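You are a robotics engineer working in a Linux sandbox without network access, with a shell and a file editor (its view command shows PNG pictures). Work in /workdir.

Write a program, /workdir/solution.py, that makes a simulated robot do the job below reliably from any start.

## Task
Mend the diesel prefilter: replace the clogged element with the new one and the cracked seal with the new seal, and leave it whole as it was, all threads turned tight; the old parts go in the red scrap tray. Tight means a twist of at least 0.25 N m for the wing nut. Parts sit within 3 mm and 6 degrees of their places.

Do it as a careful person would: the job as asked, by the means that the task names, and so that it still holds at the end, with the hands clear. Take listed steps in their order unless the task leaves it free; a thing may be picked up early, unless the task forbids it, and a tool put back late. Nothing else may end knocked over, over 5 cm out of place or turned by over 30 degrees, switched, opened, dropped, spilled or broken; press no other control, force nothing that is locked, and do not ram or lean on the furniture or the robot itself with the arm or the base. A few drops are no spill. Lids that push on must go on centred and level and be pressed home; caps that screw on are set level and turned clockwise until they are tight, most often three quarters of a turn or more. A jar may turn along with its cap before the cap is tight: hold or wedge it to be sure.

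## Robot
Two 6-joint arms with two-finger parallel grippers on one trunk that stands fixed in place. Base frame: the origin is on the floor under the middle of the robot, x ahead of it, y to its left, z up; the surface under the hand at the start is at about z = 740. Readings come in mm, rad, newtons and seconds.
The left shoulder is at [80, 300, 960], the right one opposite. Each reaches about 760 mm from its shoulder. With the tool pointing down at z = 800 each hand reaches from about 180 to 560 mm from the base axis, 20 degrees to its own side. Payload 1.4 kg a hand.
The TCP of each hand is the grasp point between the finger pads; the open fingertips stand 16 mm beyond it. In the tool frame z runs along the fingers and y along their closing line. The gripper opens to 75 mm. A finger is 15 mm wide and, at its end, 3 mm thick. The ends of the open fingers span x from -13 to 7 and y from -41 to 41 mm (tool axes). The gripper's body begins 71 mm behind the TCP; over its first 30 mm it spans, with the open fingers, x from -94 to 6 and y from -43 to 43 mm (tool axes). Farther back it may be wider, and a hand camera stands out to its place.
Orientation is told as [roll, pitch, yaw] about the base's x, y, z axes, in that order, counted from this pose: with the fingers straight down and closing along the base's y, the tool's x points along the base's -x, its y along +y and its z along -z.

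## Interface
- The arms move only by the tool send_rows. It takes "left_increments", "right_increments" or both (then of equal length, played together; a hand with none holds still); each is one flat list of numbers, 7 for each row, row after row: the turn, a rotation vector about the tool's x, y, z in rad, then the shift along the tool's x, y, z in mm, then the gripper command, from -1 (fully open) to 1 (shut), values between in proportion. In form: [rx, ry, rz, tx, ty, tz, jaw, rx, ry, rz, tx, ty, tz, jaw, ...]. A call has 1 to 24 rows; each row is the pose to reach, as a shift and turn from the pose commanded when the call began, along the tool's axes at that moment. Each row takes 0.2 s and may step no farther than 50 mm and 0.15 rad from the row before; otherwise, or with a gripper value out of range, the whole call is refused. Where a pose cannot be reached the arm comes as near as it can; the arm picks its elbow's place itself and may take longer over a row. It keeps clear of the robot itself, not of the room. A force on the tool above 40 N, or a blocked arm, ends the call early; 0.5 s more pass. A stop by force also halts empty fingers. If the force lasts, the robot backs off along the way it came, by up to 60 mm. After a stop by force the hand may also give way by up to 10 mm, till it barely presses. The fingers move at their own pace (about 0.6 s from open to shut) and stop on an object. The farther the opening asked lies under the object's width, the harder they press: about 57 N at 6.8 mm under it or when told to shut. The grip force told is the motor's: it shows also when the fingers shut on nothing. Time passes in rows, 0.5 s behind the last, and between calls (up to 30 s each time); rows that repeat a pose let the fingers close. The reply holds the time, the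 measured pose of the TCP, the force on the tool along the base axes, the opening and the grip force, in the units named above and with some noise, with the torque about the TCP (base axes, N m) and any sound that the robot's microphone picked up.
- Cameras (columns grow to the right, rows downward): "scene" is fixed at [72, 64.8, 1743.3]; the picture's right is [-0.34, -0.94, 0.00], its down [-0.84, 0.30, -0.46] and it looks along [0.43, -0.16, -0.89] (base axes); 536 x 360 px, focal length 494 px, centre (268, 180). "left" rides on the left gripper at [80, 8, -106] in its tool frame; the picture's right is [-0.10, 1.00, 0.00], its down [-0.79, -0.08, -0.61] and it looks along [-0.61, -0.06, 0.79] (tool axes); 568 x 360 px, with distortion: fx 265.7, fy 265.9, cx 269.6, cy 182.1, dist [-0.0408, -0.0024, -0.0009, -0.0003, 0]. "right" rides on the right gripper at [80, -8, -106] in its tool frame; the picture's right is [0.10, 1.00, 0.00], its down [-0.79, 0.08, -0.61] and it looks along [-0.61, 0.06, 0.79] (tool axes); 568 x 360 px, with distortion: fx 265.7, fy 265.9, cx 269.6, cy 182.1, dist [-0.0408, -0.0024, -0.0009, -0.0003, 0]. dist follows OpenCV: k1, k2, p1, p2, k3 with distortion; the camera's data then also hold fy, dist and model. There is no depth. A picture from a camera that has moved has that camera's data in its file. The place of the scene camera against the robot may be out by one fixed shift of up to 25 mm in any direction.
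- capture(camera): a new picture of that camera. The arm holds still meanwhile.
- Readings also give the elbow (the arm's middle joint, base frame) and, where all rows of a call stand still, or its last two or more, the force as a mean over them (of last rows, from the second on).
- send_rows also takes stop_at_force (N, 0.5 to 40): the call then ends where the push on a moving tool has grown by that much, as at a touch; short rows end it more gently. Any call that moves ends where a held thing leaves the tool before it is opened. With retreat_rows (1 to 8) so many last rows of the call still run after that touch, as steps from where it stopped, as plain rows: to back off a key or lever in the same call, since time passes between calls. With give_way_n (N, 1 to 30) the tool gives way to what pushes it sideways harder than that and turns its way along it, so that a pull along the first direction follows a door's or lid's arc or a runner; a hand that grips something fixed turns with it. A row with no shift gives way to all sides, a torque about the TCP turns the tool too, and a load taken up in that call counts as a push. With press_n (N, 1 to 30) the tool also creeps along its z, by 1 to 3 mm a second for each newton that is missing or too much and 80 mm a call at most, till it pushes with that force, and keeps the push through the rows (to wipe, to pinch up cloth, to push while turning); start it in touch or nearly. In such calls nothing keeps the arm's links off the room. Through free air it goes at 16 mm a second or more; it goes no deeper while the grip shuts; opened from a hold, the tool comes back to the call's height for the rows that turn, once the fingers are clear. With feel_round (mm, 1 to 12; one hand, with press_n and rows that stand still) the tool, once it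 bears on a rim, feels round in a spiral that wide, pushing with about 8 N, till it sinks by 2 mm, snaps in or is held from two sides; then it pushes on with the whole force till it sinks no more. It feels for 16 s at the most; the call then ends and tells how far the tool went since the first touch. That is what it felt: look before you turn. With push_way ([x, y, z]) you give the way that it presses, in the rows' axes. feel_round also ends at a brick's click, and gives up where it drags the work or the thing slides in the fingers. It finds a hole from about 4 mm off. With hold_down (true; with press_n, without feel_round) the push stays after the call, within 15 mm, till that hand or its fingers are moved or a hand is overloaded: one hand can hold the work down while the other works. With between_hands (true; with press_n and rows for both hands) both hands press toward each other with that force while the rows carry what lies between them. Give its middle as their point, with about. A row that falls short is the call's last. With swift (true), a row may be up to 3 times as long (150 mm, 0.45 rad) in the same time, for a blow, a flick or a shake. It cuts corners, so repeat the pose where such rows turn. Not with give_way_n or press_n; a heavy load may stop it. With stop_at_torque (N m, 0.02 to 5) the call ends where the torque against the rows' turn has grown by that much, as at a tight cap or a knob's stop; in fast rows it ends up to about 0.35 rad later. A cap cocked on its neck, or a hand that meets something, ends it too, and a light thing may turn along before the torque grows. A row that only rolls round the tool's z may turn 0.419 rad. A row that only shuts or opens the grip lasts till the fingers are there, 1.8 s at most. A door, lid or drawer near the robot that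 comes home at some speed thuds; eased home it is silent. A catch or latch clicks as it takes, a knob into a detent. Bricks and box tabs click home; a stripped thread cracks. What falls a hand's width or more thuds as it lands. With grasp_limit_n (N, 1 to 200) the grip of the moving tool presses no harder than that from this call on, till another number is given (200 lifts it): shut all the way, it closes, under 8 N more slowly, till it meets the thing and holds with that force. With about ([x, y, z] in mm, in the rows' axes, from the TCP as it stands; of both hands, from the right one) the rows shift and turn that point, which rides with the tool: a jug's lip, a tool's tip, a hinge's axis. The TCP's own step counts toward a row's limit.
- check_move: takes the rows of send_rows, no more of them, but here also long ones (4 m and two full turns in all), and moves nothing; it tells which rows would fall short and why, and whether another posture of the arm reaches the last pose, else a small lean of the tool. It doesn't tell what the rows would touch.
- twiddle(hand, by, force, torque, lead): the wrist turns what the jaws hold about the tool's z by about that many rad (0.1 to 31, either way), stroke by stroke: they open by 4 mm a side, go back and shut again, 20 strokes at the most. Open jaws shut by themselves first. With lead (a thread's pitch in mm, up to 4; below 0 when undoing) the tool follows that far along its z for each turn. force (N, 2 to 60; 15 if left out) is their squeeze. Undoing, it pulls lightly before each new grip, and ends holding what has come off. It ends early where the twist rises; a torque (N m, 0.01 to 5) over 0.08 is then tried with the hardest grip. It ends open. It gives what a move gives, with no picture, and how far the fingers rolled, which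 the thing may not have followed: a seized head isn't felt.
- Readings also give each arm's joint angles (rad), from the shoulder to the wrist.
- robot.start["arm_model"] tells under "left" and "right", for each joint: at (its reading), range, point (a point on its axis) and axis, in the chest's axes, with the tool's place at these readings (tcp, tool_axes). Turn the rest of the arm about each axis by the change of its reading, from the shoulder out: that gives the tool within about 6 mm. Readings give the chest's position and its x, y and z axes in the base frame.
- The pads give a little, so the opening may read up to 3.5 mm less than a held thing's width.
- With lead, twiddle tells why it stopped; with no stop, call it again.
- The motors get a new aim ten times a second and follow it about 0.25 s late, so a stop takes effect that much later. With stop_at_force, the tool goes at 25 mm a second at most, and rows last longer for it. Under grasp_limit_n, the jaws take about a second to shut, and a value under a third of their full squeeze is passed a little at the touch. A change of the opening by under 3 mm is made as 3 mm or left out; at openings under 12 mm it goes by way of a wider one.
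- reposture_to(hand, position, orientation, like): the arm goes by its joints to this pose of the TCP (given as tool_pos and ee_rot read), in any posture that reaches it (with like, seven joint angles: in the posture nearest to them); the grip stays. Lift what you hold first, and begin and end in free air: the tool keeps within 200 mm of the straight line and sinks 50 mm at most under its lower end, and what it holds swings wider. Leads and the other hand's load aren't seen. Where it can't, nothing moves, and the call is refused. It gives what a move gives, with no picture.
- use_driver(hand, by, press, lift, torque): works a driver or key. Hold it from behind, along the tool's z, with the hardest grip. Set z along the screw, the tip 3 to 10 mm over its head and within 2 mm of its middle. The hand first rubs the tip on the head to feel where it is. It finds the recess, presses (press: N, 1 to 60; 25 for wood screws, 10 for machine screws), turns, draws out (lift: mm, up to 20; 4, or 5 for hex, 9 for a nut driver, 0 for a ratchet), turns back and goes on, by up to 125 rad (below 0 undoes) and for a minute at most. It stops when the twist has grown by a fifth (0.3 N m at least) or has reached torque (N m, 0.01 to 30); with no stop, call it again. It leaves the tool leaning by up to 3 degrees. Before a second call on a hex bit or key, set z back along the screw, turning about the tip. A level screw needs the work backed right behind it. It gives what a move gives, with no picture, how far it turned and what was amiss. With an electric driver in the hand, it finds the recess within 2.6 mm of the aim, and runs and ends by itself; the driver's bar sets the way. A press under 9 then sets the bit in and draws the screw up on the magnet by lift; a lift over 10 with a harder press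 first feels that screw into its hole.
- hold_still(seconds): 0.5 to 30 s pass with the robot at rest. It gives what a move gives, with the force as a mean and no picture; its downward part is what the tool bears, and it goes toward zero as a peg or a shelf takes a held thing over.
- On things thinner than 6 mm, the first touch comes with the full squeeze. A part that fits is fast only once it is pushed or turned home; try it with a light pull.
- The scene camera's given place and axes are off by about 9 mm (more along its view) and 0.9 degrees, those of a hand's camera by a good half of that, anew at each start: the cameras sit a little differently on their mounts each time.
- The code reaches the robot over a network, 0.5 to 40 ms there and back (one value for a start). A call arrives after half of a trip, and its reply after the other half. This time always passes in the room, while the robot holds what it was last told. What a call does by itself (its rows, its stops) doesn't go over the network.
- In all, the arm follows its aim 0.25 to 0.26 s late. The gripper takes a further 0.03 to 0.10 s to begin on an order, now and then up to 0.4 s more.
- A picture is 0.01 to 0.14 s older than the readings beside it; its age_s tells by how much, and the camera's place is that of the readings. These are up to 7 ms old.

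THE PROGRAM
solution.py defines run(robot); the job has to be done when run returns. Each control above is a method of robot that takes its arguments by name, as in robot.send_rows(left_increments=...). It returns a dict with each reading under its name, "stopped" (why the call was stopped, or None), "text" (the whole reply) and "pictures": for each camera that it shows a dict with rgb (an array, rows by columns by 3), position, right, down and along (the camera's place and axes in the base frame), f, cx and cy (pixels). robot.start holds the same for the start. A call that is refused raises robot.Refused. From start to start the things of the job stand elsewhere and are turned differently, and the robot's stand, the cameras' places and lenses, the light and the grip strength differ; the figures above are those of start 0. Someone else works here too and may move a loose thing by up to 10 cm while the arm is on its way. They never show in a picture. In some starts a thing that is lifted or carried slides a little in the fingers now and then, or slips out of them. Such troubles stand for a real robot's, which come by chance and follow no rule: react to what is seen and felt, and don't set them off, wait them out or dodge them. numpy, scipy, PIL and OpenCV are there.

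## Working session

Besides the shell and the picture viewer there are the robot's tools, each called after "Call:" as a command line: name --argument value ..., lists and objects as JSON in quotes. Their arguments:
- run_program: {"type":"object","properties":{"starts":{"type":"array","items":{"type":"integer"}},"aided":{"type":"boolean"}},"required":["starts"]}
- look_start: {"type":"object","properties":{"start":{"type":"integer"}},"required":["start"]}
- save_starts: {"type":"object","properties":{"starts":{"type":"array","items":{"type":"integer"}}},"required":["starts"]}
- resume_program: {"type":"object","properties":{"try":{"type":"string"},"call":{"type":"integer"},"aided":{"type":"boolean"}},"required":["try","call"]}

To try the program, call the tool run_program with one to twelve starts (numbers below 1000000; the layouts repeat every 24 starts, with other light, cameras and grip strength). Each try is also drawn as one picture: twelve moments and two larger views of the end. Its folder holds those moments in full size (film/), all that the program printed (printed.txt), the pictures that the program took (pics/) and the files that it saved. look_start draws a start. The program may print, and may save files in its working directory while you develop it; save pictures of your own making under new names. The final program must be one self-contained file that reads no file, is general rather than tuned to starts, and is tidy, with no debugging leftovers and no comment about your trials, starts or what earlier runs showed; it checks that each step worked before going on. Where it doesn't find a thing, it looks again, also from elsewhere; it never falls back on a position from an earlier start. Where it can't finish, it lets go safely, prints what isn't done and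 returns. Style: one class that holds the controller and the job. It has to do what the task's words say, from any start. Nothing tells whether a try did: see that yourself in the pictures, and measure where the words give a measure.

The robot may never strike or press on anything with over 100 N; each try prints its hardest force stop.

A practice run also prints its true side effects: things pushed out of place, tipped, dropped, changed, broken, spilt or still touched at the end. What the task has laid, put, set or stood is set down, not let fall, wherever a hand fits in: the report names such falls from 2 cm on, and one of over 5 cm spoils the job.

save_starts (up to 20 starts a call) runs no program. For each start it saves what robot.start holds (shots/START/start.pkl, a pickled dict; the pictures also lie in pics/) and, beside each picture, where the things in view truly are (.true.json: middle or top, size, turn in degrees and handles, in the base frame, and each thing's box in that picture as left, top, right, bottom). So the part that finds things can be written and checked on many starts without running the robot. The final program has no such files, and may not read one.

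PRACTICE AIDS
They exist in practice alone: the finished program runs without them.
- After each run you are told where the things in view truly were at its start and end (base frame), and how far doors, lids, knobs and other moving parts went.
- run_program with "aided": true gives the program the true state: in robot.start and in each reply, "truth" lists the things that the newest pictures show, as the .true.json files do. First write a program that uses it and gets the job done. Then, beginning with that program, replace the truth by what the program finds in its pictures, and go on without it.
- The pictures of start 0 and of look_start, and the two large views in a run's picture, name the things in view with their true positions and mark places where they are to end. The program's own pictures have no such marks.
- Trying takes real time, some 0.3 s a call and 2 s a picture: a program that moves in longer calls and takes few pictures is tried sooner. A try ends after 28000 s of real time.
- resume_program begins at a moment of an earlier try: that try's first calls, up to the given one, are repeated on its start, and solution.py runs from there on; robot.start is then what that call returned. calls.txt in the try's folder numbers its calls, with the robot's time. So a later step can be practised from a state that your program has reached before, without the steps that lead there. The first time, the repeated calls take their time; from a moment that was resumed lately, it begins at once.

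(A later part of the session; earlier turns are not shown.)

```bash
cd /workdir && cat src/45_find.py src/50_plan.py
```

```text
    # ------------------------------------------------------------ finding

    def recognise(self, view, name, pose, doubt, start=None):
        """Fit a thing that is expected near a pose, first by its colours and then by its edges."""
        patches = SHAPES[name].patches
        if start is None:
            start = self.home_in([view], patches, pose, doubt)
        fit = self.align([view], lambda view, pose: self.visible_edges(view, name, pose),
                         pose, doubt, start)
        fit.likeness = self.likeness([view], patches, fit.pose[None])[0]
        fit.merit = fit.likeness / 2 + fit.share * fit.count / (fit.count + 8)
        fit.sure = fit.likeness > 0.25 and fit.share > 0.6 and fit.count > 30
        return fit

    @staticmethod
    def best(fits):
        return max(fits, key=lambda fit: fit.merit, default=None)

    def search(self, view, name):
        """Fits of a thing at the places on the bench where the view has its colours."""
        shape, to_camera = SHAPES[name], np.linalg.inv(self.camera(view))
        unlike = np.uint8(self.colours(view)[shape.colour] < 0.2)
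        away = cv2.distanceTransform(unlike, cv2.DIST_L2, 3) / view.lens["f"]
        places = grid(np.arange(150, 800, shape.stride), np.arange(-620, 620, shape.stride), [BENCH])
        if "leaflet" in self.things and name != "leaflet":
            x, y, _ = carry(np.linalg.inv(self.things["leaflet"] @ LEAFLET_FACE), places).T
            places = places[(x < -10) | (np.abs(y) > 220 + x)]
        fits = []
        for rest in shape.rests:
            middle = carry(rest, shape.middle)[0]
            points = carry(to_camera, places + middle * Z)
            pixels = (self.project(view, points) + 1.5).astype(int)
            inside = ((pixels > 0) & (pixels < np.array(away.shape[::-1]) - 1)).all(1)
            near = away[tuple(pixels[inside].T[::-1])] * points[inside, 2] < shape.hollow
            period = shape.symmetry if abs(rest[2, 2]) > 0.99 else 2 * np.pi
            yaws = np.arange(0, period + 1e-9, shape.yaw_stride)
            poses = (shifted(places[inside][near])[:, None] @ turned(Z, yaws)
                     @ shifted(middle * (-1, -1, 0)) @ rest).reshape(-1, 4, 4)
            merit = self.likeness([view], shape.patches, poses)
            for _ in range(4):
                if not len(merit) or merit.max() < 0.15:
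                    break
                pose = poses[merit.argmax()]
                merit[np.linalg.norm(poses[:, :3, 3] - pose[:3, 3], axis=1) < 5 * shape.stride] = -1
                doubt = spread((8, 8, 3), (0.015, 0.015, 0.2 if period else 0.001), pose)
                if not view.arm.sightings:
                    doubt = spread(8, (0.05, 0.05, 0.1))
                fits.append(self.recognise(view, name, pose, doubt))
        return [fit for fit in fits if fit.sure]

    def spot(self, views, name):
        """Search whole views for a thing, and note its place. Returns whether it was found."""
        fit = self.best([fit for view in views for fit in self.search(view, name)])
        if fit:
            self.things[name] = fit.pose
        return fit is not None

    def measure(self, view, name):
        """Measure a thing afresh, close to where it was last seen. Returns whether it is there."""
        pose, shape = self.things[name], SHAPES[name]
        yaw = 0.1 if shape.symmetry or abs(pose[2, 2]) < 0.9 else 0.001
        ring = name in RINGS
        fit = self.recognise(view, name, pose, spread((6, 6, 6 if ring else 2), (0.01, 0.01, yaw), pose))
        if name in GRIPS and fit.share < 0.85:
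            askew = self.recognise(view, name, pose, spread(8, (0.25, 0.25, yaw), pose))
            fit = askew if askew.merit > fit.merit + 0.12 else fit
        if fit.sure:
            self.things[name] = fit.pose
        return fit.sure

    def measure_on_stud(self, view, name):
        """Measure a part that has the stud through it. Returns whether it is there."""
        seat = self.seat(name)
        if name in RINGS:
            trials = [(seat @ shifted(rise * Z), spread((1, 1, 3), (0.05, 0.05, 0.001))) for rise in (0, 10)]
            trials += [(seat @ turned(Z, way) @ frame(0.45 * Y, (7, 0, 8)), spread(4, (0.2, 0.2, 0.001)))
                       for way in np.arange(6) * np.pi / 3]
        elif name == "nut":
            trials = [(seat @ frame(yaw * Z, 4 * Z), spread((0.8, 0.8, 4), (0.015, 0.015, 0.25)))
                      for yaw in np.arange(6) * np.pi / 6]
        else:
            trials = [(seat @ shifted(rise * Z), spread((0.8, 0.8, 2), (0.01, 0.01, 0.001)))
                      for rise in range(0, 21, 4)]
        by_colour = name in RINGS or name == "nut"
        fit = self.best(self.recognise(view, name, pose, doubt, None if by_colour else pose)
                        for pose, doubt in trials)
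        there = fit.share > 0.55 and fit.count > 18 and fit.likeness > 0.05
        if there:
            self.things[name] = fit.pose
        return there

    def measure_rest(self, view):
        """Find the wooden rest by its edges, where the new seal lies on it."""
        seal = self.things["new seal"]
        if 8 < seal[2, 3] - BENCH < 16:
            poses = shifted(seal[:3, 3] - 12 * Z) @ turned(Z, np.arange(0, np.pi, 0.15))
            doubt = spread((3, 3, 0.5), (0.005, 0.005, 0.08))
            fit = max((self.recognise(view, "rest", pose, doubt, pose) for pose in poses),
                      key=lambda fit: fit.count)
            if fit.share > 0.6:
                self.things["rest"] = fit.pose

    def middle(self, name):
        return carry(self.things[name], SHAPES[name].middle)[0]

    def on_stud(self, name):
        return np.hypot(*(self.middle(name) - self.things["head"][:3, 3])[:2]) < 20

    def review(self, view, but=()):
        """Check that the loose things in view still lie where they did. Returns whether all do."""
        unmoved = True
        for name in list(self.things):
            if name in ("head", "rest", *but) or self.on_stud(name):
                continue
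            pose, patches = self.things[name], SHAPES[name].patches
            if self.in_sight(view, carry(pose, patches[:, :3]), but=[name]).mean() < 0.85:
                continue
            near = self.home_in([view], patches, pose, spread(5, 0.02))
            if self.likeness([view], patches, near[None])[0] < 0.2 and self.spot([view], name):
                unmoved &= np.linalg.norm(gap(pose, self.things[name])[:3]) < 12
        return unmoved

    def look_at(self, point, name=None, distance=140, side=0.0):
        """A picture of a point from a free place, by the arm that has the better one."""
        turns, tilts = grid(np.arange(-4, 5) * 0.4, [-0.3, -0.05, 0.2, 0.45, 0.7]).T
        choices = []
        for arm, farther in product(self.fit_arms(), (0, 60)):
            poses = (tool_pose(point, bearing(point - arm.shoulder) + turns, tilts)
                     @ shifted(-(distance + farther) * Z))
            cost = self.strain(arm, poses[:, None], OPEN, margin=20)
            cost += (turns - side) ** 2 + 4 * (tilts - 0.2) ** 2 + farther / 60 + 1.5 * arm.at_home
            around_it = point + circle(25, 0, 8)
            for index in np.flatnonzero(np.isfinite(cost)):
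                eye = (poses[index] @ arm.mount)[:3, 3]
                cost[index] += 8 * self.hidden(eye, around_it, but=[name]).mean()
            choices.append((cost.min(), arm, poses[cost.argmin()]))
        cost, arm, pose = min(choices, key=lambda choice: choice[0])
        if not np.isfinite(cost):
            raise Setback("no camera can be brought over the place")
        self.travel(arm, pose, OPEN)
        return self.look_round(arm)

    def look_round(self, arm):
        """A picture with the hand at rest, tied to the filter's head if that is near."""
        self.jaws(arm, arm.width, 1)
        view = self.look(arm)
        if np.hypot(*(self.tool(arm) - self.things["head"])[:2, 3]) < 120:
            self.sight_head(view)
        return view

    def confirm(self, name):
        """Take a close look at a thing, from one side after another. Returns whether it is there."""
        for side in (0, 1.2, -1.2):
            view = self.look_at(self.middle(name), name, side=side)
            if self.on_stud(name):
                if self.measure_on_stud(view, name):
                    return True
            elif self.measure(view, name):
                if name == "new seal":
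                    self.measure_rest(view)
                self.review(view, but=[name])
                return True
            else:
                self.spot([view], name)
        self.last_seen = self.middle(name)
        del self.things[name]
        return False

    def locate(self, name):
        """Find a thing: where it was last seen, else on the stud, else anywhere on the bench."""
        if name in self.things and self.confirm(name):
            return
        if name in SEATS and np.hypot(*(self.last_seen - self.things["head"][:3, 3])[:2]) < 40:
            view = self.look_at(carry(self.seat(name), SHAPES[name].middle)[0], name)
            if self.measure_on_stud(view, name) or self.spot([view], name) and self.confirm(name):
                return
        places = grid([270, 480], [-400, -140, 140, 400], [BENCH])
        places = places[np.argsort(np.linalg.norm(places - self.last_seen, axis=1))]
        for side, place in [*product([0], places), *product([1.2, -1.2], places[:3])]:
            with suppress(Setback):
                if self.spot([self.look_at(place, None, 230, side)], name) and self.confirm(name):
                    return
        raise Setback(f"the {name} is nowhere to be seen")

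    # ------------------------------------------------------------ planning

    def clearance(self, arm, joints, balls, but=()):
        """For each set of joint angles: how far balls on the tool stay from everything known."""
        centres, radii = balls[:, :3], balls[:, 3]
        points = carry(self.true_pose(arm, arm.errors, joints + arm.slack, arm.play), centres)
        as_read = carry(self.forward(arm, joints), centres)
        free = np.min([points[..., 2] - BENCH, as_read[..., 0] - TRUNK,
                       arm.side * as_read[..., 1] + OTHER_ARM], axis=0)
        for name, pose in self.things.items():
            if name not in but:
                low, high = SHAPES[name].bounds
                local = (points - pose[:3, 3]) @ pose[:3, :3]
                beyond = np.maximum(low - local, local - high).max(-1) - radii
                near = beyond < np.minimum((free - radii).min(1, keepdims=True), 80)
                free[near] = np.minimum(free[near], distance(SHAPES[name], local[near]))
        return (free - radii).min(1)

    def strain(self, arm, ways, width, but=(), margin=2.0):
        """The cost of each way (a row of tool poses): infinite if out of reach or blocked."""
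        joints, room = self.solve(arm, ways)
        room, cost = room.min(1), np.full(len(ways), np.inf)
        for chunk in np.array_split(np.flatnonzero(room > 0.06), len(ways) // 200 + 1):
            if len(chunk):
                free = self.clearance(arm, joints[chunk].reshape(-1, 6), gripper_balls(width), but)
                free = free.reshape(len(chunk), -1).min(1) - margin
                cost[chunk] = np.where(free > 0, 20 / (np.abs(free) + 2) + 0.2 / room[chunk], np.inf)
        return cost + self.whim(len(cost))

    def whim(self, count=None):
        """A random cost that grows with each setback, so that a retry goes another way."""
        return self.setbacks * self.random.random(count)

    def within_reach(self, arm, poses):
        """The pose(s), leaning outward by as little as the arm needs to get there."""
        pivots = shifted(poses[..., :3, 3])
        axes = np.cross(unit((poses[..., :3, 3] - arm.shoulder) * (1, 1, 0)), Z)
        leaning = pivots @ turned(axes, np.arange(0, 0.5, 0.01)) @ np.linalg.inv(pivots) @ poses
        least = np.minimum(self.solve(arm, leaning)[1], 0.05).argmax(0)
        return np.take_along_axis(leaning, np.asarray(least)[None, ..., None, None], 0)[0]

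    def way_out(self, places, tools):
        """Tool poses from a part's place upward, till the part is free of the stud or the bench."""
        over_stud = np.linalg.norm((places - self.things["head"])[..., :2, 3], axis=-1) < 20
        lift = np.where(over_stud, BENCH + STUD_TOP + 14 - places[..., 2, 3], 45)
        return shifted(np.multiply.outer(np.multiply.outer(lift, [0, 0.15, 0.4, 0.7, 1]), Z)) @ tools[..., None, :, :]

    def best_stance(self, arm, name, places, tool, width, extra=0.0, spins=SPINS):
        """The cheapest of these places for a part, each at every spin, with the tool so on it."""
        places = places[:, None] @ turned(Z, spins)
        extra = np.broadcast_to(extra, places.shape[:2]).ravel()
        places = places.reshape(-1, 4, 4)
        cost = extra + self.strain(arm, self.way_out(places, places @ tool), width, [name])
        cost += 3 * np.abs((places @ tool)[:, 2, 1] - tool[2, 1])
        return cost.min(), places[cost.argmin()]

    def backing(self, name):
        """For each spin: zero if a ring's wall lies on something where it is gripped, else infinite."""
        under = carry(self.things[name] @ turned(Z, SPINS), grid([1 - SEAL_RADIUS], [-9, 9], [-4]))
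        points = under.reshape(-1, 3)
        free = np.min([points[:, 2] - BENCH] + [
            distance(SHAPES[other], carry(np.linalg.inv(pose), points))
            for other, pose in self.things.items() if other != name], axis=0)
        return np.where((free.reshape(-1, 2) < 0).all(1), 0, np.inf)

    def plan(self, name, places, extra):
        """The arm, grip and spin with which a part is best brought to one of these places."""
        plans, here = [], self.things[name][None]
        spins = np.array([0, np.pi]) if name == "nut" else SPINS
        for arm, grip in product(self.fit_arms(), GRIPS[name]):
            backing = self.backing(name) if grip.backed else 0
            first, start = self.best_stance(arm, name, here, grip.tool, grip.gape, backing, spins)
            cost = first + grip.cost + arm.at_home + self.whim()
            if cost < min([plan.cost for plan in plans], default=np.inf):
                cost += self.best_stance(arm, name, places, grip.tool, grip.gape, extra)[0]
                plans.append(SimpleNamespace(cost=cost, arm=arm, grip=grip, start=start))
        return min([plan for plan in plans if np.isfinite(plan.cost)],
                   key=lambda plan: plan.cost, default=None)

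    def nearest_arm(self, point):
        return min(self.fit_arms(), key=lambda arm: np.hypot(*(point - arm.shoulder)[:2]))

    def parking(self, name, source, onward):
        """Free places on the bench between two points, with room for a hand, and their costs."""
        points = grid(np.arange(240, 600, 15), np.arange(-480, 481, 15), [BENCH])
        cost = (np.linalg.norm(points - source, axis=1) + np.linalg.norm(points - onward, axis=1)) / 300
        cost += (np.maximum(300 - points[:, 0], 0) / 40) ** 2
        for end in (source, onward):
            out = np.linalg.norm((points - self.nearest_arm(end).shoulder)[:, :2], axis=1)
            cost += (np.maximum(np.abs(out - 360) - 80, 0) / 25) ** 2
        radius, _, height = SHAPES[name].bounds[1]
        for other, pose in self.things.items():
            if other != name:
                free = distance(SHAPES[other], carry(np.linalg.inv(pose), points + 5 * Z)) - radius
                wanted = 35 + 0.7 * min(max(height, SHAPES[other].bounds[1][2]), 92)
                cost += np.where(free > 25, (np.maximum(wanted - free, 0) / 25) ** 2, np.inf)
        bare = np.max([self.likeness([view], BARE_BENCH, shifted(points)) for view in self.surveys], axis=0)
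        cost += 6 * np.maximum(0.7 - bare, 0)
        chosen = []
        for index in np.argsort(cost)[:150]:
            if len(chosen) < 6 and all(np.linalg.norm(points[index] - points[i]) > 40 for i in chosen):
                chosen.append(index)
        return shifted(points[chosen]), cost[chosen, None]

    def tray_places(self, name):
        """Free places in the tray, and their costs. A ring may be let go just above the floor."""
        local = grid([-20, 0, 20], [-50, -25, 0, 25, 50], [4, 12] if name in RINGS else [4])
        points = carry(self.things["tray"], local) * (1, 1, 0) + (BENCH + local) * Z
        cost = np.abs(local[:, 0]) / 60 + local[:, 2] / 8
        if name not in RINGS:
            cost += (50 - np.abs(local[:, 1])) / 30
        for other in set(GRIPS) & set(self.things) - {name}:
            apart = np.linalg.norm((points - self.middle(other))[:, :2], axis=1)
            cost += np.where(apart > 62, 120 / (apart + 60), np.inf)
        return shifted(points), cost[:, None]

    def raised(self, arm, pose, balls, height):
        """Joint angles from a pose up to where all the balls are this high, drawn in if need be."""
        rise = BENCH + height - (carry(pose, balls[:, :3])[:, 2] - np.maximum(balls[:, 3], 0)).min()
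        inward = unit((arm.shoulder - pose[:3, 3]) * (1, 1, 0))
        path = []
        for up in np.linspace(0, rise, int(max(rise, 0) / 40) + 2)[1:] if rise > 3 else []:
            joints, room = self.solve(arm, shifted(up * Z + np.outer(np.arange(0, 240, 15), inward)) @ pose)
            path.append(joints[np.argmax(np.minimum(room, 0.06))])
        return path

    def route(self, arm, goal, width):
        """Rows of joint angles to a pose, over the top of things and slowly near them."""
        balls = gripper_balls(width)
        if arm.load:
            shell = carry(arm.hold, SHAPES[arm.load].shell)
            balls = np.r_[balls, np.c_[shell, np.zeros(len(shell))]]
        start, end, routes = self.goal_tool(arm), self.solve(arm, goal)[0], []
        between = frame((arm.goal[0] + end[0]) / 2 * Z, arm.shoulder) @ tool_pose([370, 0, 30], 0, 0.2)
        for first, second, *detour in ((0, 0), (110, 110), (190, 110), (110, 190), (190, 190),
                                       (220, 220, self.solve(arm, between)[0])):
            corners = np.array([*self.raised(arm, start, balls, first), *detour,
                                *self.raised(arm, goal, balls, second)[::-1], end])
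            path = np.vstack([arm.goal, self.paced(arm, corners, 7, 0.04)])
            poses = self.true_pose(arm, arm.errors, path, arm.play)
            free = self.clearance(arm, path, balls)
            moves = np.diff(carry(poses, balls[::8, :3]), axis=0)
            lowest = carry(poses, balls[:, :3])[..., 2].min(1) - BENCH
            pace = np.clip(10 + 0.2 * free[1:], 10, np.where(lowest[1:] > 180, 40, 24))
            time = np.maximum(np.linalg.norm(moves, axis=2).max(1) / pace,
                              np.linalg.norm(gap(poses[:-1], poses[1:])[:, 3:], axis=1) / 0.115)
            sideways = np.linalg.norm(moves[..., :2], axis=2).max(1)
            cost = (time @ (1 + (np.maximum(25 - free[1:], 0) / 5) ** 2)
                    + sideways @ (lowest[1:] < 100) / 3)
            if free.min() > min(4, free[0] - 2, free[-1] - 2):
                routes.append((cost, path, time))
        if not routes:
            raise Setback("there is no free way for the hand")
        return self.rows_by_time(*min(routes, key=lambda route: route[0])[1:])

    def travel(self, arm, goal, width=None):
        """Bring the tool to a pose through free air, with the other arm out of the way."""
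        for other in self.arms:
            if other is not arm:
                self.go_home(other)
        width = arm.width if width is None or arm.load else width
        self.trim(arm)
        arm.at_home = False
        self.insist(self.send(arm, self.route(arm, goal, max(width, self.opening(arm))), width))

    def go_home(self, arm):
        if not arm.at_home:
            home = tool_pose([270, arm.side * 440, BENCH + 260], arm.side * 0.3, 0.2)
            self.trim(arm)
            self.insist(self.send(arm, self.route(arm, home, self.opening(arm))))
            arm.at_home = True

    @staticmethod
    def insist(stopped):
        if stopped:
            raise Setback(f"a move was stopped: {stopped}")
```

```bash
cd /workdir && cat src/60_handle.py src/70_job.py src/90_run.py
```

```text
    # ------------------------------------------------------------ picking and placing

    def lower(self, arm, goal, tolerance=1.0, point=(0, 0, 0), short=10):
        """Come down on a pose: settle just short of it, between the fingers' planes, then go on."""
        self.insist(self.glide(arm, self.backed_off(goal, short), 15))
        self.settle(arm, self.backed_off(goal, short), tolerance, point)

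    @staticmethod
    def backed_off(tool, by):
        return shifted(by * unit(Z - tool[2, 1] * tool[:3, 1])) @ tool

    def withdraw(self, arm, top):
        """Take the open fingers off a part, and rise to a pose above it."""
        self.glide(arm, self.backed_off(self.tool(arm), 16), 15)
        self.glide(arm, top, 25)

    def pick(self, name, plan):
        """Look closely at a part, grip it and lift it clear."""
        arm, grip, on_stud = plan.arm, plan.grip, self.on_stud(name)
        self.things[name] = plan.start
        top = self.way_out(plan.start, plan.start @ grip.tool)[-1]
        self.travel(arm, top, grip.gape)
        view = self.look_round(arm)
        if not on_stud:
            there = self.measure(view, name) and np.linalg.norm(gap(plan.start, self.things[name])[:3]) < 12
            if not (self.review(view, but=[name]) and there):
                raise Setback(f"the {name} or something near it has moved")
        tool = self.things[name] @ grip.tool
        try:
            self.lower(arm, tool, short=14)
            self.insist(self.glide(arm, shifted(-4 * grip.backed * Z) @ tool, 8))
            opening = self.jaws(arm, 0, grasp_limit_n=grip.force)
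            if abs(opening - grip.width) > 3:
                raise Setback(f"the fingers did not get hold of the {name}")
        except Setback:
            self.jaws(arm, grip.gape)
            self.withdraw(arm, top)
            raise
        hold, held = np.linalg.inv(grip.tool), self.tool(arm)
        off = (np.linalg.inv(held) @ self.things.pop(name) - hold)[:3, 3]
        arm.load, arm.grip, arm.hold = name, grip, shifted(off * (1, 0, 1)) @ hold
        self.insist(self.glide(arm, shifted((top[2, 3] - held[2, 3]) * Z) @ held, 14))
        self.trim(arm)

    def check_load(self, arm, view):
        """Measure how the part sits in the fingers."""
        ring, fits = arm.load in RINGS, []
        for wider in (1, 4):
            sizes = np.r_[1.5, 0.4, 1.5, 0.05 if ring else 0.01, 0.04, 0.03 if ring else 0.01]
            slides = shifted(10 * Z) @ step(np.diag(sizes) / 100) @ shifted(-10 * Z)
            root = 100 * wider * gap(arm.hold, slides @ arm.hold)
            pose = self.view_tool(view) @ arm.hold
            fit = self.recognise(view, arm.load, pose, root.T @ root, pose if wider == 1 else None)
            fit.merit -= 0.02 * wider
            fits.append(fit)
        fit = self.best(fits)
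        if fit.share > 0.5 and fit.count > 15:
            arm.hold = np.linalg.inv(self.view_tool(view)) @ fit.pose

    def bring_over(self, arm, places, extra):
        """Carry the load over the best of these places. Returns that place, or None."""
        for _ in range(4):
            tool = np.linalg.inv(arm.hold)
            cost, place = self.best_stance(arm, arm.load, places, tool, arm.grip.gape, extra)
            if not np.isfinite(cost):
                return None
            self.travel(arm, self.way_out(place, place @ tool)[-1])
            view = self.look_round(arm)
            self.check_load(arm, view)
            if not self.review(view):
                raise Setback("something has moved near the place")
            if np.linalg.norm(gap(np.eye(4), arm.hold @ tool) / np.repeat([5, 0.1], 3)) < 1:
                return place
        raise Setback(f"the {arm.load} does not sit still in the fingers")

    def let_go(self, arm, place, top):
        """Release the load where it stands, and rise."""
        self.glide(arm, self.tool(arm))
        self.things[arm.load], arm.load = place, None
        self.jaws(arm, arm.grip.gape)
        self.withdraw(arm, top)

    def set_down(self, arm, place):
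        """Stand the load on the bench or in the tray, from just above."""
        tool, top = place @ np.linalg.inv(arm.hold), self.goal_tool(arm)
        self.lower(arm, tool, 2.5)
        self.insist(self.glide(arm, shifted((-1 if arm.load in RINGS else -4) * Z) @ tool, 6))
        self.let_go(arm, place, top)

    def thread_on(self, arm, place):
        """Lower the load over the stud, centring it before each narrow spot."""
        name, top = arm.load, self.goal_tool(arm)
        gates, end = GATES[name]

        def tool_at(foot):
            return shifted(aside + (foot - end) * Z) @ place @ np.linalg.inv(arm.hold)

        for foot, mouth in gates:
            for attempt, aside in enumerate(np.r_[np.zeros((2, 3)), circle(2, 0, 5)]):
                self.insist(self.glide(arm, tool_at(foot + 6), 14))
                if attempt or foot < STUD_TOP - 20:
                    self.trim(arm)
                    self.check_load(arm, self.look_round(arm))
                self.settle(arm, tool_at(foot + 5), 0.6, carry(arm.hold, mouth * Z)[0])
                deepest = max(foot - 12, end)
                self.glide(arm, tool_at(max(foot - 12, end - 4)), 6)
                if (self.tool(arm) - tool_at(deepest))[2, 3] < max(3.5, (foot - deepest) / 2):
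                    break
            else:
                self.glide(arm, top, 14)
                raise Setback(f"the {name} does not go over the stud")
        self.glide(arm, tool_at(end - 4), 8)
        self.let_go(arm, place, top)

    def arrived(self, name, goal):
        """Whether a part, as last seen, lies where it should."""
        pose = self.things[name]
        if goal == "tray":
            x, y, z = carry(np.linalg.inv(self.things["tray"]), self.middle(name))[0]
            return abs(x) < 50 and abs(y) < 80 and z < (20 if name in RINGS else 42)
        if goal == "bench":
            return distance(SHAPES["head"], carry(np.linalg.inv(self.things["head"]), self.middle(name)))[0] > 55
        off = gap(self.things["head"], pose)
        return np.hypot(*off[:2]) < 4 and off[2] < GATES[name][1] + 3 and lean(pose) < 0.22

    def transfer(self, name, goal):
        """Bring a part to the bench, the tray or the stud, by way of the bench if need be."""
        for _ in range(5):
            arm = next((arm for arm in self.arms if arm.load == name), None)
            if goal == "tray" and (not arm or goal not in self.things):
                self.locate("tray")
            if not arm:
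                self.locate(name)
                if self.arrived(name, goal):
                    return
            source = (self.tool(arm) if arm else self.things[name])[:3, 3]
            options = [self.parking(name, source, self.middle("tray" if goal == "tray" else "head"))]
            if goal == "tray":
                options.insert(0, self.tray_places(name))
            elif goal == "stud":
                options.insert(0, (self.things["head"] @ shifted([GATES[name][1] * Z]), 0))
            if not arm:
                plan = next(filter(None, (self.plan(name, *option) for option in options)), None)
                if not plan:
                    raise Setback(f"no hand can get at the {name}")
                self.pick(name, plan)
                arm = plan.arm
            for option in options:
                place = self.bring_over(arm, *option)
                if place is not None:
                    put = self.thread_on if goal == "stud" and option is options[0] else self.set_down
                    put(arm, place)
                    break
            else:
                raise Setback(f"the {name} cannot be put down as it is held")
        raise Setback(f"the {name} does not stay where it is put")

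    # ------------------------------------------------------------ the job

    def fit_arms(self):
        """The arms that are calibrated well enough to work with."""
        return [arm for arm in self.arms if len(arm.sightings) >= 4]

    def find_filter(self, arm):
        """Look over the bench from high up until the filter's head is in view."""
        for x, y, heading, tilt in ((280, 180, -0.6, 0.2), (300, 250, 0.1, 0.2), (280, 100, -0.9, 0.35)):
            self.travel(arm, tool_pose([x, arm.side * y, BENCH + 320], arm.side * heading, tilt), OPEN)
            self.jaws(arm, OPEN, 1)
            view = self.look(arm)
            self.sight_fingers(view)
            fit = self.best(self.search(view, "head"))
            if fit and fit.count > 80:
                if "head" not in self.things:
                    self.things["head"] = frame(bearing(fit.pose[:3, 0]) * Z, [*fit.pose[:2, 3], BENCH])
                    self.things.update({name: self.seat(name) for name in SEATS if "new" not in name})
                if self.sight_head(view, ("head", "bowl"), fit.pose):
                    return view
        return None

    def calibrate_on_filter(self, arm):
        """Look at the filter from several sides, to learn this arm's errors."""
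        head, views = self.things["head"][:3, 3], []
        leans = np.arange(0, 0.8, 0.1)
        for heading, tilt, back, up in ((0, 0.4, 50, 180), (0, 0.75, 100, 130), (1, 0.35, 30, 150),
                                        (1.6, 0, -10, 130), (0, 0.15, 0, 130), (-1, 0.35, 30, 150),
                                        (-1.6, 0, -10, 130)):
            poses = (frame(bearing(head - arm.shoulder) * Z, head + 80 * Z) @ turned(Y, -leans)
                     @ shifted(np.outer(60 * leans, Z)) @ turned(Z, heading)
                     @ tool_pose([-back, 0, up], 0, tilt))
            usable = np.isfinite(self.strain(arm, poses[:, None], OPEN, margin=15))
            if usable.any():
                self.travel(arm, poses[usable.argmax()])
                self.jaws(arm, OPEN, 1)
                views.append(self.look(arm))
                self.sight_fingers(views[-1])
                self.sight_head(views[-1], ("head", "bowl"))
        return views

    def survey(self):
        """Find the filter, calibrate both arms on it, and find the other things."""
        for arm in self.arms[::-1]:
            view = arm not in self.fit_arms() and self.find_filter(arm)
            if view:
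                views = [view] + self.calibrate_on_filter(arm)
                if arm in self.fit_arms():
                    self.surveys += views[:2]
        if not self.fit_arms():
            raise Setback("the filter is nowhere to be seen")
        self.last_seen = self.middle("head")
        self.spot(self.surveys, "leaflet")
        for name in ("tray", "new element", "new seal"):
            if not self.spot(self.surveys, name):
                self.locate(name)

    def sight_nut(self, arm):
        """Look down on the nut on the stud. Returns the heading across its wings, and its height."""
        head = self.things["head"][:3, 3]
        for side in (0, 0.9, -0.9):
            above = tool_pose(head + 208 * Z, self.outward(arm) + side, 0.3)
            self.travel(arm, self.within_reach(arm, above), OPEN)
            if self.measure_on_stud(self.look_round(arm), "nut"):
                nut = self.things["nut"]
                return bearing(nut[:3, 0]), np.clip(nut[2, 3] - BENCH, SEATS["nut"], NUT_FREE)
        raise Setback("the nut is not on the stud")

    def outward(self, arm):
        return bearing(self.middle("head") - arm.shoulder)

    def on_nut(self, arm, heading, foot):
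        """The tool's pose with the tips of the nut's wings between the pads."""
        tool = tool_pose(self.things["head"][:3, 3] + (foot + 20.5) * Z, heading, 0.2)
        return self.within_reach(arm, tool) @ shifted(3 * X)

    def straddle_nut(self, arm, heading, foot):
        self.travel(arm, self.on_nut(arm, heading, foot + 32), NUT_GAPE)
        self.insist(self.glide(arm, self.on_nut(arm, heading, foot), 10))
        self.settle(arm, self.on_nut(arm, heading, foot), 0.7)

    def swing(self, arm, start, end, foot, rows, **options):
        """Turn the tool about the stud. Returns why it was stopped, or None."""
        headings = np.linspace(start, end, rows + 1)[1:]
        return self.send(arm, self.solve(arm, self.on_nut(arm, headings, foot))[0], **options)

    def regrip_nut(self, arm, start, end, foot):
        """Let go of the nut, swing back half a turn and take its tips again."""
        headings = np.r_[start, np.linspace(start, end, 10), end, end, end]
        self.insist(self.send(arm, self.solve(arm, self.on_nut(arm, headings, foot))[0],
                              [NUT_GAPE] * 12 + [NUT_PINCH] * 2, swift=True))

    def leave_nut(self, arm):
        self.jaws(arm, NUT_GAPE)
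        self.glide(arm, self.within_reach(arm, shifted(34 * Z) @ self.tool(arm)))

    def unscrew(self):
        """Undo the nut in half turns until it lifts off the stud, and keep hold of it."""
        arm, grip = self.nearest_arm(self.middle("head")), GRIPS["nut"][0]
        end = self.outward(arm) + np.pi / 2
        for _ in range(6):
            heading, foot = self.sight_nut(arm)
            turn = (end - heading - 0.25) % np.pi + 0.25
            self.straddle_nut(arm, end - turn, foot)
            self.jaws(arm, NUT_SQUEEZE, grasp_limit_n=200)
            for stroke in range(5):
                if stroke:
                    turn = np.pi
                    self.regrip_nut(arm, end, end - turn, foot)
                self.insist(self.swing(arm, end - turn, end, foot, 10 if stroke else 20, swift=True))
                foot = min(foot + PITCH * turn / (2 * np.pi), NUT_FREE)
                if foot > NUT_FREE - 0.8:
                    held = self.tool(arm)
                    self.glide(arm, self.on_nut(arm, end, foot + 11), 6)
                    if (self.tool(arm) - held)[2, 3] > 6 and abs(self.opening(arm) - grip.width) < 2:
                        del self.things["nut"]
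                        nut = frame(end * Z, self.things["head"][:3, 3] + foot * Z)
                        arm.load, arm.grip, arm.hold = "nut", grip, np.linalg.inv(held) @ nut
                        return
                    self.glide(arm, self.on_nut(arm, end, foot))
            self.leave_nut(arm)
        raise Setback("the nut does not come off")

    def screw_on(self):
        """Put the nut on the stud, run it down in half turns and tighten it."""
        self.transfer("nut", "stud")
        arm, snug = self.nearest_arm(self.middle("head")), False
        end = self.outward(arm) - np.pi / 2
        for _ in range(9):
            heading, foot = self.sight_nut(arm)
            turn = (heading - end - 0.25) % np.pi + 0.25
            self.straddle_nut(arm, end + turn, foot)
            if snug and self.tighten(arm, end + turn, foot):
                return
            snug = not snug and self.run_down(arm, end + turn, end, foot)
        raise Setback("the nut does not get tight")

    def run_down(self, arm, start, end, foot):
        """Give the nut a few half turns, pressing at first. Returns whether it has met the bowl."""
        self.jaws(arm, NUT_PINCH, grasp_limit_n=200)
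        stopped = self.swing(arm, start, end, foot - 6 * (foot > NUT_FREE - 2), 24, stop_at_torque=0.15)
        for _ in range(4):
            if not stopped:
                foot = max(foot - PITCH / 2, SEATS["nut"])
                self.regrip_nut(arm, end, end + np.pi, foot)
                stopped = self.swing(arm, end + np.pi, end, foot, 23, stop_at_torque=0.15)
        self.leave_nut(arm)
        return bool(stopped)

    def tighten(self, arm, heading, foot):
        """Twist the nut home. Returns whether it took the torque and has stayed there."""
        self.jaws(arm, NUT_SQUEEZE, grasp_limit_n=200)
        stopped = self.swing(arm, heading, heading - 0.55, foot, 22, stop_at_torque=0.55) or ""
        reached = bearing(self.tool(arm)[:3, 1]) - np.pi / 2
        self.leave_nut(arm)
        heading, foot = self.sight_nut(arm)
        return "torque" in stopped and wrap(heading - reached, np.pi) < 0.15 and foot < SEATS["nut"] + 3

    def reach_for_seal(self, name, tool, width, heading=None):
        """Come down round the stud to just above the seal. Returns the arm and its way up."""
        arm, seat = self.nearest_arm(self.middle("head")), self.seat(name)
        aside = wrap(bearing(seat[:3, 0]) + SPINS - self.outward(arm))
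        extra = 10 * (np.abs(aside) - 1.3 if heading is None else aside - heading) ** 2
        cost, place = self.best_stance(arm, name, seat[None], tool, width, extra)
        if not np.isfinite(cost):
            raise Setback(f"the hand has no room round the {name}")
        way = self.way_out(place, place @ tool)
        self.travel(arm, way[-1], width)
        self.settle(arm, way[-1], 2)
        self.insist(self.glide(arm, shifted(25 * Z) @ way[0], 14))
        self.trim(arm)
        self.look_round(arm)
        return arm, way

    def seal_seated(self, name):
        """Look whether a seal lies level in its seat."""
        self.locate(name)
        off = gap(self.seat(name), self.things[name])
        return np.linalg.norm(off[:3]) < 2.5 and lean(self.things[name]) < 3.5 * DEGREE

    def unseat_old_seal(self):
        """Pull the old seal out of its seat, and leave it lying on the spigot."""
        tool = tool_pose(3 * Z, 0, -0.3) @ shifted(-7 * Z)
        arm, way = self.reach_for_seal("old seal", tool, OPEN)
        self.insist(self.glide(arm, way[0], 10))
        self.settle(arm, way[0], 1)
        self.jaws(arm, 0, grasp_limit_n=40)
        held = self.tool(arm)
        self.glide(arm, shifted(30 * Z) @ held, 15)
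        self.settle(arm, shifted(17 * Z) @ held, 0.6)
        self.glide(arm, shifted(11 * Z) @ held)
        self.jaws(arm, OPEN)
        self.glide(arm, way[-1], 20)
        if self.seal_seated("old seal"):
            raise Setback("the old seal is still in its seat")

    def fit_new_seal(self):
        """Lay the new seal on the spigot and press it home with the fingertips, from both sides."""
        self.transfer("new seal", "stud")
        corner = np.array([-6.5, 0, FINGERTIP])
        tool = tool_pose(6 * Z, 0, -0.33) @ shifted(-corner)
        for heading in (1.3, -1.3):
            arm, way = self.reach_for_seal("new seal", tool, 48.5, heading)
            self.settle(arm, shifted(19 * Z) @ way[0], 0.6, corner)
            self.glide(arm, shifted(4 * Z) @ way[0], 8)
            for force in (16, 28):
                self.send(arm, np.tile(arm.goal, (12, 1)), press_n=force, push_way=(-way[0][2, :3]).tolist())
            self.glide(arm, shifted(20 * Z) @ way[0])
            self.trim(arm)
            self.glide(arm, way[-1], 20)
        if not self.seal_seated("new seal"):
            raise Setback("the new seal is not home in its seat")

    def clear_away(self):
        """Put down whatever is still held, and take both hands away."""
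        for arm in self.arms:
            if arm.load:
                self.transfer(arm.load, "bench")
        for arm in self.arms:
            self.go_home(arm)

    def persist(self, action, *arguments):
        """Do a step, anew after each setback. Returns whether it got done."""
        for self.setbacks in range(8):
            try:
                action(*arguments)
                return True
            except (Setback, self.robot.Refused) as trouble:
                print(f"Setback: {trouble}")
        return False

    def mend(self):
        steps = [
            ("find the filter and the new parts", self.survey),
            ("unscrew the wing nut", self.unscrew),
            ("put the wing nut aside", self.transfer, "nut", "bench"),
            ("take off the bowl", self.transfer, "bowl", "bench"),
            ("take off the collar", self.transfer, "collar", "bench"),
            ("put the clogged element in the tray", self.transfer, "old element", "tray"),
            ("pull off the cracked seal", self.unseat_old_seal),
            ("put the cracked seal in the tray", self.transfer, "old seal", "tray"),
            ("fit the new seal", self.fit_new_seal),
            ("fit the new element", self.transfer, "new element", "stud"),
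            ("put the collar back", self.transfer, "collar", "stud"),
            ("put the bowl back", self.transfer, "bowl", "stud"),
            ("screw the wing nut tight", self.screw_on)]
        while steps and self.persist(*steps[0][1:]):
            del steps[0]
        self.persist(self.clear_away)
        print("Not done: " + "; ".join(what for what, *_ in steps) if steps else "The filter is mended.")


def run(robot):
    PrefilterMender(robot).mend()
```

```bash
cd /workdir && cat dev/full.py dev/mk dev/tb dev/ed.py dev/lg.py dev/e18.py dev/dryall dev/dry.py
```

```text
TN={'new seal':'new seal','new element':'new element','collar':'element collar','bowl':'filter bowl','nut':'wing nut','old element':'clogged element','old seal':'cracked seal','rest':'seal rest','tray':'red scrap tray','leaflet':'leaflet'}
HT={'new seal':6,'old seal':6,'new element':60,'old element':60,'collar':19,'bowl':92,'nut':23,'rest':12,'tray':30,'leaflet':265}
TRACE = []; _print = print
class Quit(BaseException): pass
def print(*a):
    TRACE.append(' '.join(map(str, a)))
    if TRACE[-1].startswith('Setback') and sum(x.startswith('Setback') for x in TRACE) > LIMIT: raise Quit
class Dev(PrefilterMender):
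    def log(s, *a): print(s.robot.n, 't%.0f' % s.reading['clock'], *a)
    def err(s, name, pose):
        H = s.things['head']; p = carry(np.linalg.inv(H) @ pose, HT[name] / 2 * Z)[0]; out = f'at {p.round(1)} lean {np.degrees(lean(pose)):.0f}'
        t = s.robot.truth.get(TN[name]); fresh = any(x['name'] == TN[name] for x in s.robot.log[-1][2].get('truth') or [])
        if 'filter bowl' in s.robot.truth and not hasattr(s, 'fc'): s.fc = np.r_[s.robot.truth['filter bowl']['centre'][:2], BENCH]
        if t and fresh and hasattr(s, 'fc'):
            out += f" err {(p - (np.r_[t['centre'][:2], sum(t['foot_top_z']) / 2] - s.fc)).round(1)} tilt {t['tilt']}"
            if name == 'nut': out += ' yawerr %.0f' % np.degrees(wrap(gap(H, pose)[5] - np.radians(t['yaw'] + 90), np.pi))
        return out
    def recognise(s, *a, **k): f = super().recognise(*a, **k); s.__dict__.setdefault('_f', []).append(f); s._f = s._f[-12:]; return f
    def q(s, pose):
        f = min(s._f, key=lambda f: np.abs(f.pose - pose).max()) if pose is not None else s.best(s._f); s._f = []
        return f'[{f.likeness:.2f} {f.share:.2f} {f.count}]'
    def measure(s, v, n): s._f = []; ok = super().measure(v, n); s.log('measure', n, ok, s.q(s.things[n] if ok else None), s.err(n, s.things[n])); return s.cheat(n, ok)
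    def measure_on_stud(s, v, n): s._f = []; ok = super().measure_on_stud(v, n); s.log('onstud', n, ok, s.q(s.things[n] if ok else None), s.err(n, s.things.get(n, s.seat(n)))); return s.cheat(n, ok)
    def cheat(s, n, ok):
        t = s.robot.truth.get(TN[n])
        if not CHEAT or not t or t['tilt'] > 2: return ok
        P = s.things['head'] @ frame(Z * np.radians(t['yaw'] + 90), np.r_[t['centre'][:2], sum(t['foot_top_z']) / 2 - HT[n] / 2] - s.fc)
        if not ok or (n in RINGS and s.on_stud(n)): s.things[n] = P
        return True
    def spot(s, v, n): ok = super().spot(v, n); s.log('spot', n, ok, s.err(n, s.things[n]) if ok else ''); return ok
    def check_load(s, arm, v):
        h = arm.hold; s._f = []; r = super().check_load(arm, v); P = s.view_tool(v) @ arm.hold; d = gap(h, arm.hold)
        s.log('load', arm.load, s.q(P), 'change %.1f %.0f' % (np.linalg.norm(d[:3]), np.degrees(np.linalg.norm(d[3:]))), 'open', s.opening(arm), s.err(arm.load, P)); return r
    def sight_head(s, v, *a):
        b = s.view_tool(v); ok = super().sight_head(v, *a); d = np.linalg.norm((s.view_tool(v) - b)[:3, 3])
        if not ok or d > 1.5: s.log('head', v.arm.name, ok, 'shift %.1f' % d)
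        return ok
    def settle(s, arm, goal, *a, **k):
        n = s.robot.n; ok = super().settle(arm, goal, *a, **k)
        if not ok: s.log('settle FAILED', (s.tool(arm) - goal)[:3, 3])
        return ok
    def pick(s, n, plan):
        s.log('PICK', n, plan.arm.name, 'grip', [g.tool.tobytes() for g in GRIPS[n]].index(plan.grip.tool.tobytes()), 'cost %.1f' % plan.cost); super().pick(n, plan); s.log('picked', s.opening(plan.arm))
    def let_go(s, arm, place, *a): s.log('let go', arm.load, 'off', (s.tool(arm) @ arm.hold - place)[:3, 3].round(1), 'F', s.read(arm, 'force')); super().let_go(arm, place, *a)
    def send(s, arm, *a, **k):
        n = len(s.robot.log)
        try: return super().send(arm, *a, **k)
        finally:
            for _, _, o in s.robot.log[n:]:
                x = [x[:150] for x in o['text'].split('\n') if 'heard' in x or 'out of reach' in x]
                if x or o['stopped']: s.log('!!', (o['stopped'] or '')[:80], *x, '@', '/'.join(f.name for f in traceback.extract_stack()[-4:-1]))
    def persist(s, action, *a):
        s.log('== STEP', action.__name__, *a); s.stage = getattr(s, 'stage', -1) + 1
        return s.stage < getattr(s, 'skip', 0) or super().persist(action, *a)
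def finish(job):
    open('trace.txt', 'w').write('\n'.join(TRACE) + '\n'); job.robot.save()
    _print('t=%.0f' % job.reading['clock'], ' | '.join(x[:70] for x in TRACE if x.startswith(('Setback', 'Not done', 'The filter', 'Traceback')))[:400])
def run(robot):
    job = begin(robot, *RESUME, cls=Dev)
    if RESUME: job.skip, job.stage = job.stage, -1
    try: job.mend()
    except Quit: pass
    except Exception: print(traceback.format_exc())
    finally: finish(job)
RESUME = (); LIMIT = 3; CHEAT = True
#!/bin/bash
cd /workdir; cat src/[1-8]*.py dev/rec.py $(for f in "$@"; do echo dev/$f; done) > solution.py; python3 -m py_compile solution.py
#!/bin/bash
# troubles of runs matching $1
for d in /workdir/runs/$1*; do echo "## ${d##*/}"; grep -E -B${2:-0} '^Setback|!!|FAILED|Error' $d/trace.txt | grep -v -E 'torque grew|^--|^Setback: a move' | cut -c1-${3:-210} | head -${4:-8}; done
def sub(p,*pairs):
    import glob; p=glob.glob(f'/workdir/src/{p}_*')[0] if isinstance(p,int) else p
    s=open(p).read()
    for a,b in zip(pairs[::2],pairs[1::2]):
        assert s.count(a)==1,(p,a,s.count(a)); s=s.replace(a,b)
    open(p,'w').write(s)
def cut(p,a,b,new):
    import glob; p=glob.glob(f'/workdir/src/{p}_*')[0] if isinstance(p,int) else p
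    s=open(p).read(); i=s.index(a); j=s.index(b,i+1) if b else len(s); open(p,'w').write(s[:i]+new+s[j:])
import sys,pickle,glob; sys.path.insert(0,'/workdir/dev')
src=''.join(open(f).read() for f in sorted(glob.glob('/workdir/src/[1-8]*.py')))+open('/workdir/dev/rec.py').read()
open('/tmp/cur_sol.py','w').write(src); sys.path.insert(0,'/tmp')
from cur_sol import *
from mont import mont
class Run:
    def __init__(s,name):
        s.D=pickle.load(open(glob.glob(f'/workdir/runs/{name}*/log.pkl')[0],'rb')); s.n0=s.D['n']-len(s.D['log'])+1
    def call(s,n): return s.D['log'][n-s.n0]
    def job(s,n): return restore(s.D['states'][n],None)
    def caps(s): return [n for n in range(s.n0+1,s.D['n']+1) if s.call(n)[0]=='capture']
    def truth(s,n):
        t={}
        for m in range(s.n0,n+1):
            for x in s.call(m)[2].get('truth') or []: t[x['name']]=x
        return t
    def view(s,n,after=True):
        j=s.job(n if after else n-1); name,k,o=s.call(n); j.robot=SimpleNamespace(capture=lambda **k:o)
        return j,j.look(j.arms[HANDS.index(k['camera'])])
def up(v,s): return cv2.resize(np.clip(np.asarray(v.lens['rgb'],np.float32)*v.arm.gain,0,255).astype(np.uint8),None,fx=s,fy=s,interpolation=cv2.INTER_CUBIC)
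def px(j,v,P): return j.project(v,carry(np.linalg.inv(j.camera(v)),P))
def dots(im,uv,s,col=(0,255,0),r=1):
    for u in np.atleast_2d(uv):
        if np.all(np.abs(u)<2000): cv2.circle(im,tuple(np.round(((u+.5)*s-.5)*16).astype(int).tolist()),int(r*16),col,-1,cv2.LINE_AA,4)
def crop(im,c,s,w,h=None,tag=None):
    h=h or w; c=np.ravel(c)
    M=np.float32([[1,0,-round(c[0]*s-w/2)],[0,1,-round(c[1]*s-h/2)]]); im=np.ascontiguousarray(cv2.warpAffine(im,M,(w,h))[::-1,::-1])
    if tag is not None: cv2.putText(im,str(tag),(3,13),0,.45,(0,0,0),3); cv2.putText(im,str(tag),(3,13),0,.45,(255,255,0),1)
    return im
def sheet(ims,cols=4): mont(ims,'/tmp/m.png',cols,rot=False)
def ray(j,v,uv):
    p=v.lens; K=np.array([[p['f'],0,p['cx']-.5],[0,p['fy'],p['cy']-.5],[0,0,1]])
    n=cv2.undistortPoints(np.asarray(uv,float).reshape(-1,1,2),K,np.array(p['dist'],float)).reshape(-1,2); C=j.camera(v)
    return C[:3,3],np.c_[n,np.ones(len(n))]@C[:3,:3].T
def rectify(j,v,origin,ex,ey,w,h,s):
    g=grid(np.arange(h*s),np.arange(w*s)); P=np.asarray(origin,float)+np.outer(g[:,1]/s,ex)+np.outer(g[:,0]/s,ey)
    return cv2.remap(up(v,1),np.float32(px(j,v,P)).reshape(int(h*s),int(w*s),2),None,cv2.INTER_CUBIC)
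TN={'new seal':'new seal','new element':'new element','collar':'element collar','bowl':'filter bowl','nut':'wing nut','old element':'clogged element','old seal':'cracked seal','rest':'seal rest','tray':'red scrap tray','leaflet':'leaflet'}
HT={'new seal':6,'old seal':6,'new element':60,'old element':60,'collar':19,'bowl':92,'nut':23,'rest':12,'tray':30,'leaflet':265}
def tpose(j,t,name,fc=None):
    t=t[TN[name]]; H=j.things['head']; c=np.round(H[:2,3]/50)*50 if fc is None else np.array(fc[:2])
    return H@frame(Z*np.radians(t['yaw']+90),[*(t['centre'][:2]-c),sum(t['foot_top_z'])/2-BENCH-HT[name]/2])
def run(robot):
    job = PrefilterMender(robot); rng = np.random.default_rng(0); out = []
    for arm in job.arms: job.go_home(arm)
    while len(out) < 700:
        arm = job.arms[len(out) % 2]; y, z = arm.side * rng.uniform(-260, 480), rng.uniform(750, 1080)
        T = shifted([0, y, z]) @ frame(np.r_[rng.normal(size=2) * .45, 0]) @ tool_pose([0, 0, 0], rng.uniform(-3, 3))
        P = shifted(np.outer(np.linspace(400, 147, 24), X)) @ T; room = job.inverse(arm, P)[1]; n = np.argmax(np.r_[room, -1] < .05)
        if n < 12: continue
        rows = gap(arm.aim, P[:n]); o = robot.check_move(**{arm.name + '_increments': np.c_[rows[:, 3:], rows[:, :3], -np.ones(n)].ravel().tolist()})
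        out.append((arm.name, P[:n], o['text']))
    pickle.dump(out, open('probe.pkl', 'wb'))
#!/bin/bash
cd /workdir; export OMP_NUM_THREADS=1 OPENBLAS_NUM_THREADS=1
(python3 dev/dry.py 'range(12)' "$@" > /tmp/o1 2>&1 & sleep 2; python3 dev/dry.py 'range(12,24)' "$@" > /tmp/o2 2>&1; wait); cat /tmp/o1 /tmp/o2 | grep -v mended | uniq | sed 's/ calls cpu [0-9]*//' | cut -c1-230
# planning-only dry run: perfect kinematics, vision stubbed
import sys; sys.path.insert(0,'/workdir/dev')
from lg import *
import json
def layout(n):
    T={}
    for f in glob.glob(f'/workdir/shots/{n}/pics/*.true.json'):
        for t in json.load(open(f))['things']: T[t['name']]=t
    W={k:frame(Z*np.radians(T[v]['yaw']+90),[*T[v]['centre'][:2],T[v]['foot_top_z'][0]]) for k,v in TN.items() if v in T}
    W['head']=shifted([*W['bowl'][:2,3],BENCH]); W.setdefault('tray',shifted(270*Y)@W['head'])
    for k in SEATS:
        if 'new' not in k: W[k]=W['head']@shifted(SEATS[k]*Z)
    return W
class Fake:
    Refused=EOFError
    def __init__(s,n): s.start=pickle.load(open(f'/workdir/shots/{n}/start.pkl','rb')); s.r={k:v for k,v in s.start.items() if k!='pictures'}; s.t=0; s.n=0
    def send_rows(s,**k):
        h='left' if 'left_increments' in k else 'right'; rows=np.reshape(k[h+'_increments'],(-1,7)); arm=s.job.arms[HANDS.index(h)]
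        P=frame(np.r_[np.zeros((1,3)),rows[:,:3]],np.r_[np.zeros((1,3)),rows[:,3:6]]); d=np.linalg.norm(gap(P[:-1],P[1:]).reshape(-1,2,3),axis=2).max(0)/(3 if k.get('swift') else 1)
        assert d[0]<=50 and d[1]<=.15,d
        T=arm.aim@P[-1]; s.t+=.2*len(rows)+.5; s.n+=1
        s.r={**s.r,h+'_tool_pos':T[:3,3],h+'_ee_rot':Rotation.from_matrix((T@turned(Y,-np.pi))[:3,:3]).as_euler('xyz'),'stopped':None,'text':''}
        w=(1-rows[-1,6])*OPEN/2; s.r[h+'_opening']=44.8 if round(w) in (38,41) else w if w>1 else s.job.gw
        if 'stop_at_torque' in k: s.r['stopped']='torque'
        return s.r
class Dry(PrefilterMender):
    def survey(s):
        s.things=dict(s.W); s.last_seen=s.middle('head'); s.surveys=[0]; s.gw=58; s.notes=[]
        for a in s.arms: a.sightings=[0]*5; a.errors=a.errors+s.random.normal(size=30)*ERROR_SIZES*np.r_[np.full(24,.8),np.full(6,.4)]
        for a in s.arms: s.go_home(a)
    def likeness(s,v,p,poses): return np.ones(len(poses))
    def look_round(s,arm): s.jaws(arm,arm.width,1); s.robot.t+=2
    def measure(s,*a): return True
    measure_on_stud=measure_rest=check_load=measure
    def review(s,*a,**k): return True
    def settle(s,arm,goal,*a,**k): s.send(arm,s.paced(arm,s.solve(arm,goal)[0],20)); s.robot.t+=1.4
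    def unscrew(s): s.things['nut']=shifted(7*Z)@s.things['nut']; super().unscrew()
    def tighten(s,arm,*a): super().tighten(arm,*a); return True
    def seal_seated(s,n): s.things[n]=s.seat(n)@shifted(10*Z*(n=='old seal')); return super().seal_seated(n)
    def pick(s,name,plan):
        s.gw=plan.grip.width; s.notes.append(f"{name.replace(' ','')[:4]}:{plan.arm.name[0]}{[g is plan.grip for g in GRIPS[name]].index(True)}/{plan.cost:.0f}"); super().pick(name,plan)
    def send(s,arm,path,*a,**k):
        q=np.atleast_2d(path); room=min((q-arm.limits[0]).min(),(arm.limits[1]-q).min(),q[:,2].min()-.3)
        if room<.02: s.notes.append(f'ROOM{room:.2f}@'+'/'.join(f.name for f in traceback.extract_stack()[-4:-1]))
        return super().send(arm,path,*a,**k)
def one(n,seed=0,move=False):
    W=layout(n); rng=np.random.default_rng(seed*100+n)
    if not {'new seal','new element'}<=set(W): print(n,'incomplete',set(TN)-set(W)); return
    if move:
        k=rng.choice(['new seal','new element'])
        while 1:
            a=rng.uniform(0,7); P=W[k].copy(); P[:2,3]+=rng.uniform(40,100)*np.array([np.cos(a),np.sin(a)]); P[2,3]=BENCH
            if P[0,3]>200 and min(distance(SHAPES[o],carry(np.linalg.inv(Q),P[:3,3]))[0] for o,Q in W.items() if o!=k)>45: break
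        W[k]=P; print(k,P[:2,3].round(),end=' ')
    R=Fake(n); j=R.job=Dry(R); j.W=W; j.random=rng; t=time.time(); j.mend(); print(n,f'{R.t:.0f}s {R.n} calls cpu {time.time()-t:.0f}',*dict.fromkeys(j.notes))
if __name__=='__main__':
    for n in eval(sys.argv[1]): one(n,int(sys.argv[2]),len(sys.argv)>3)
```

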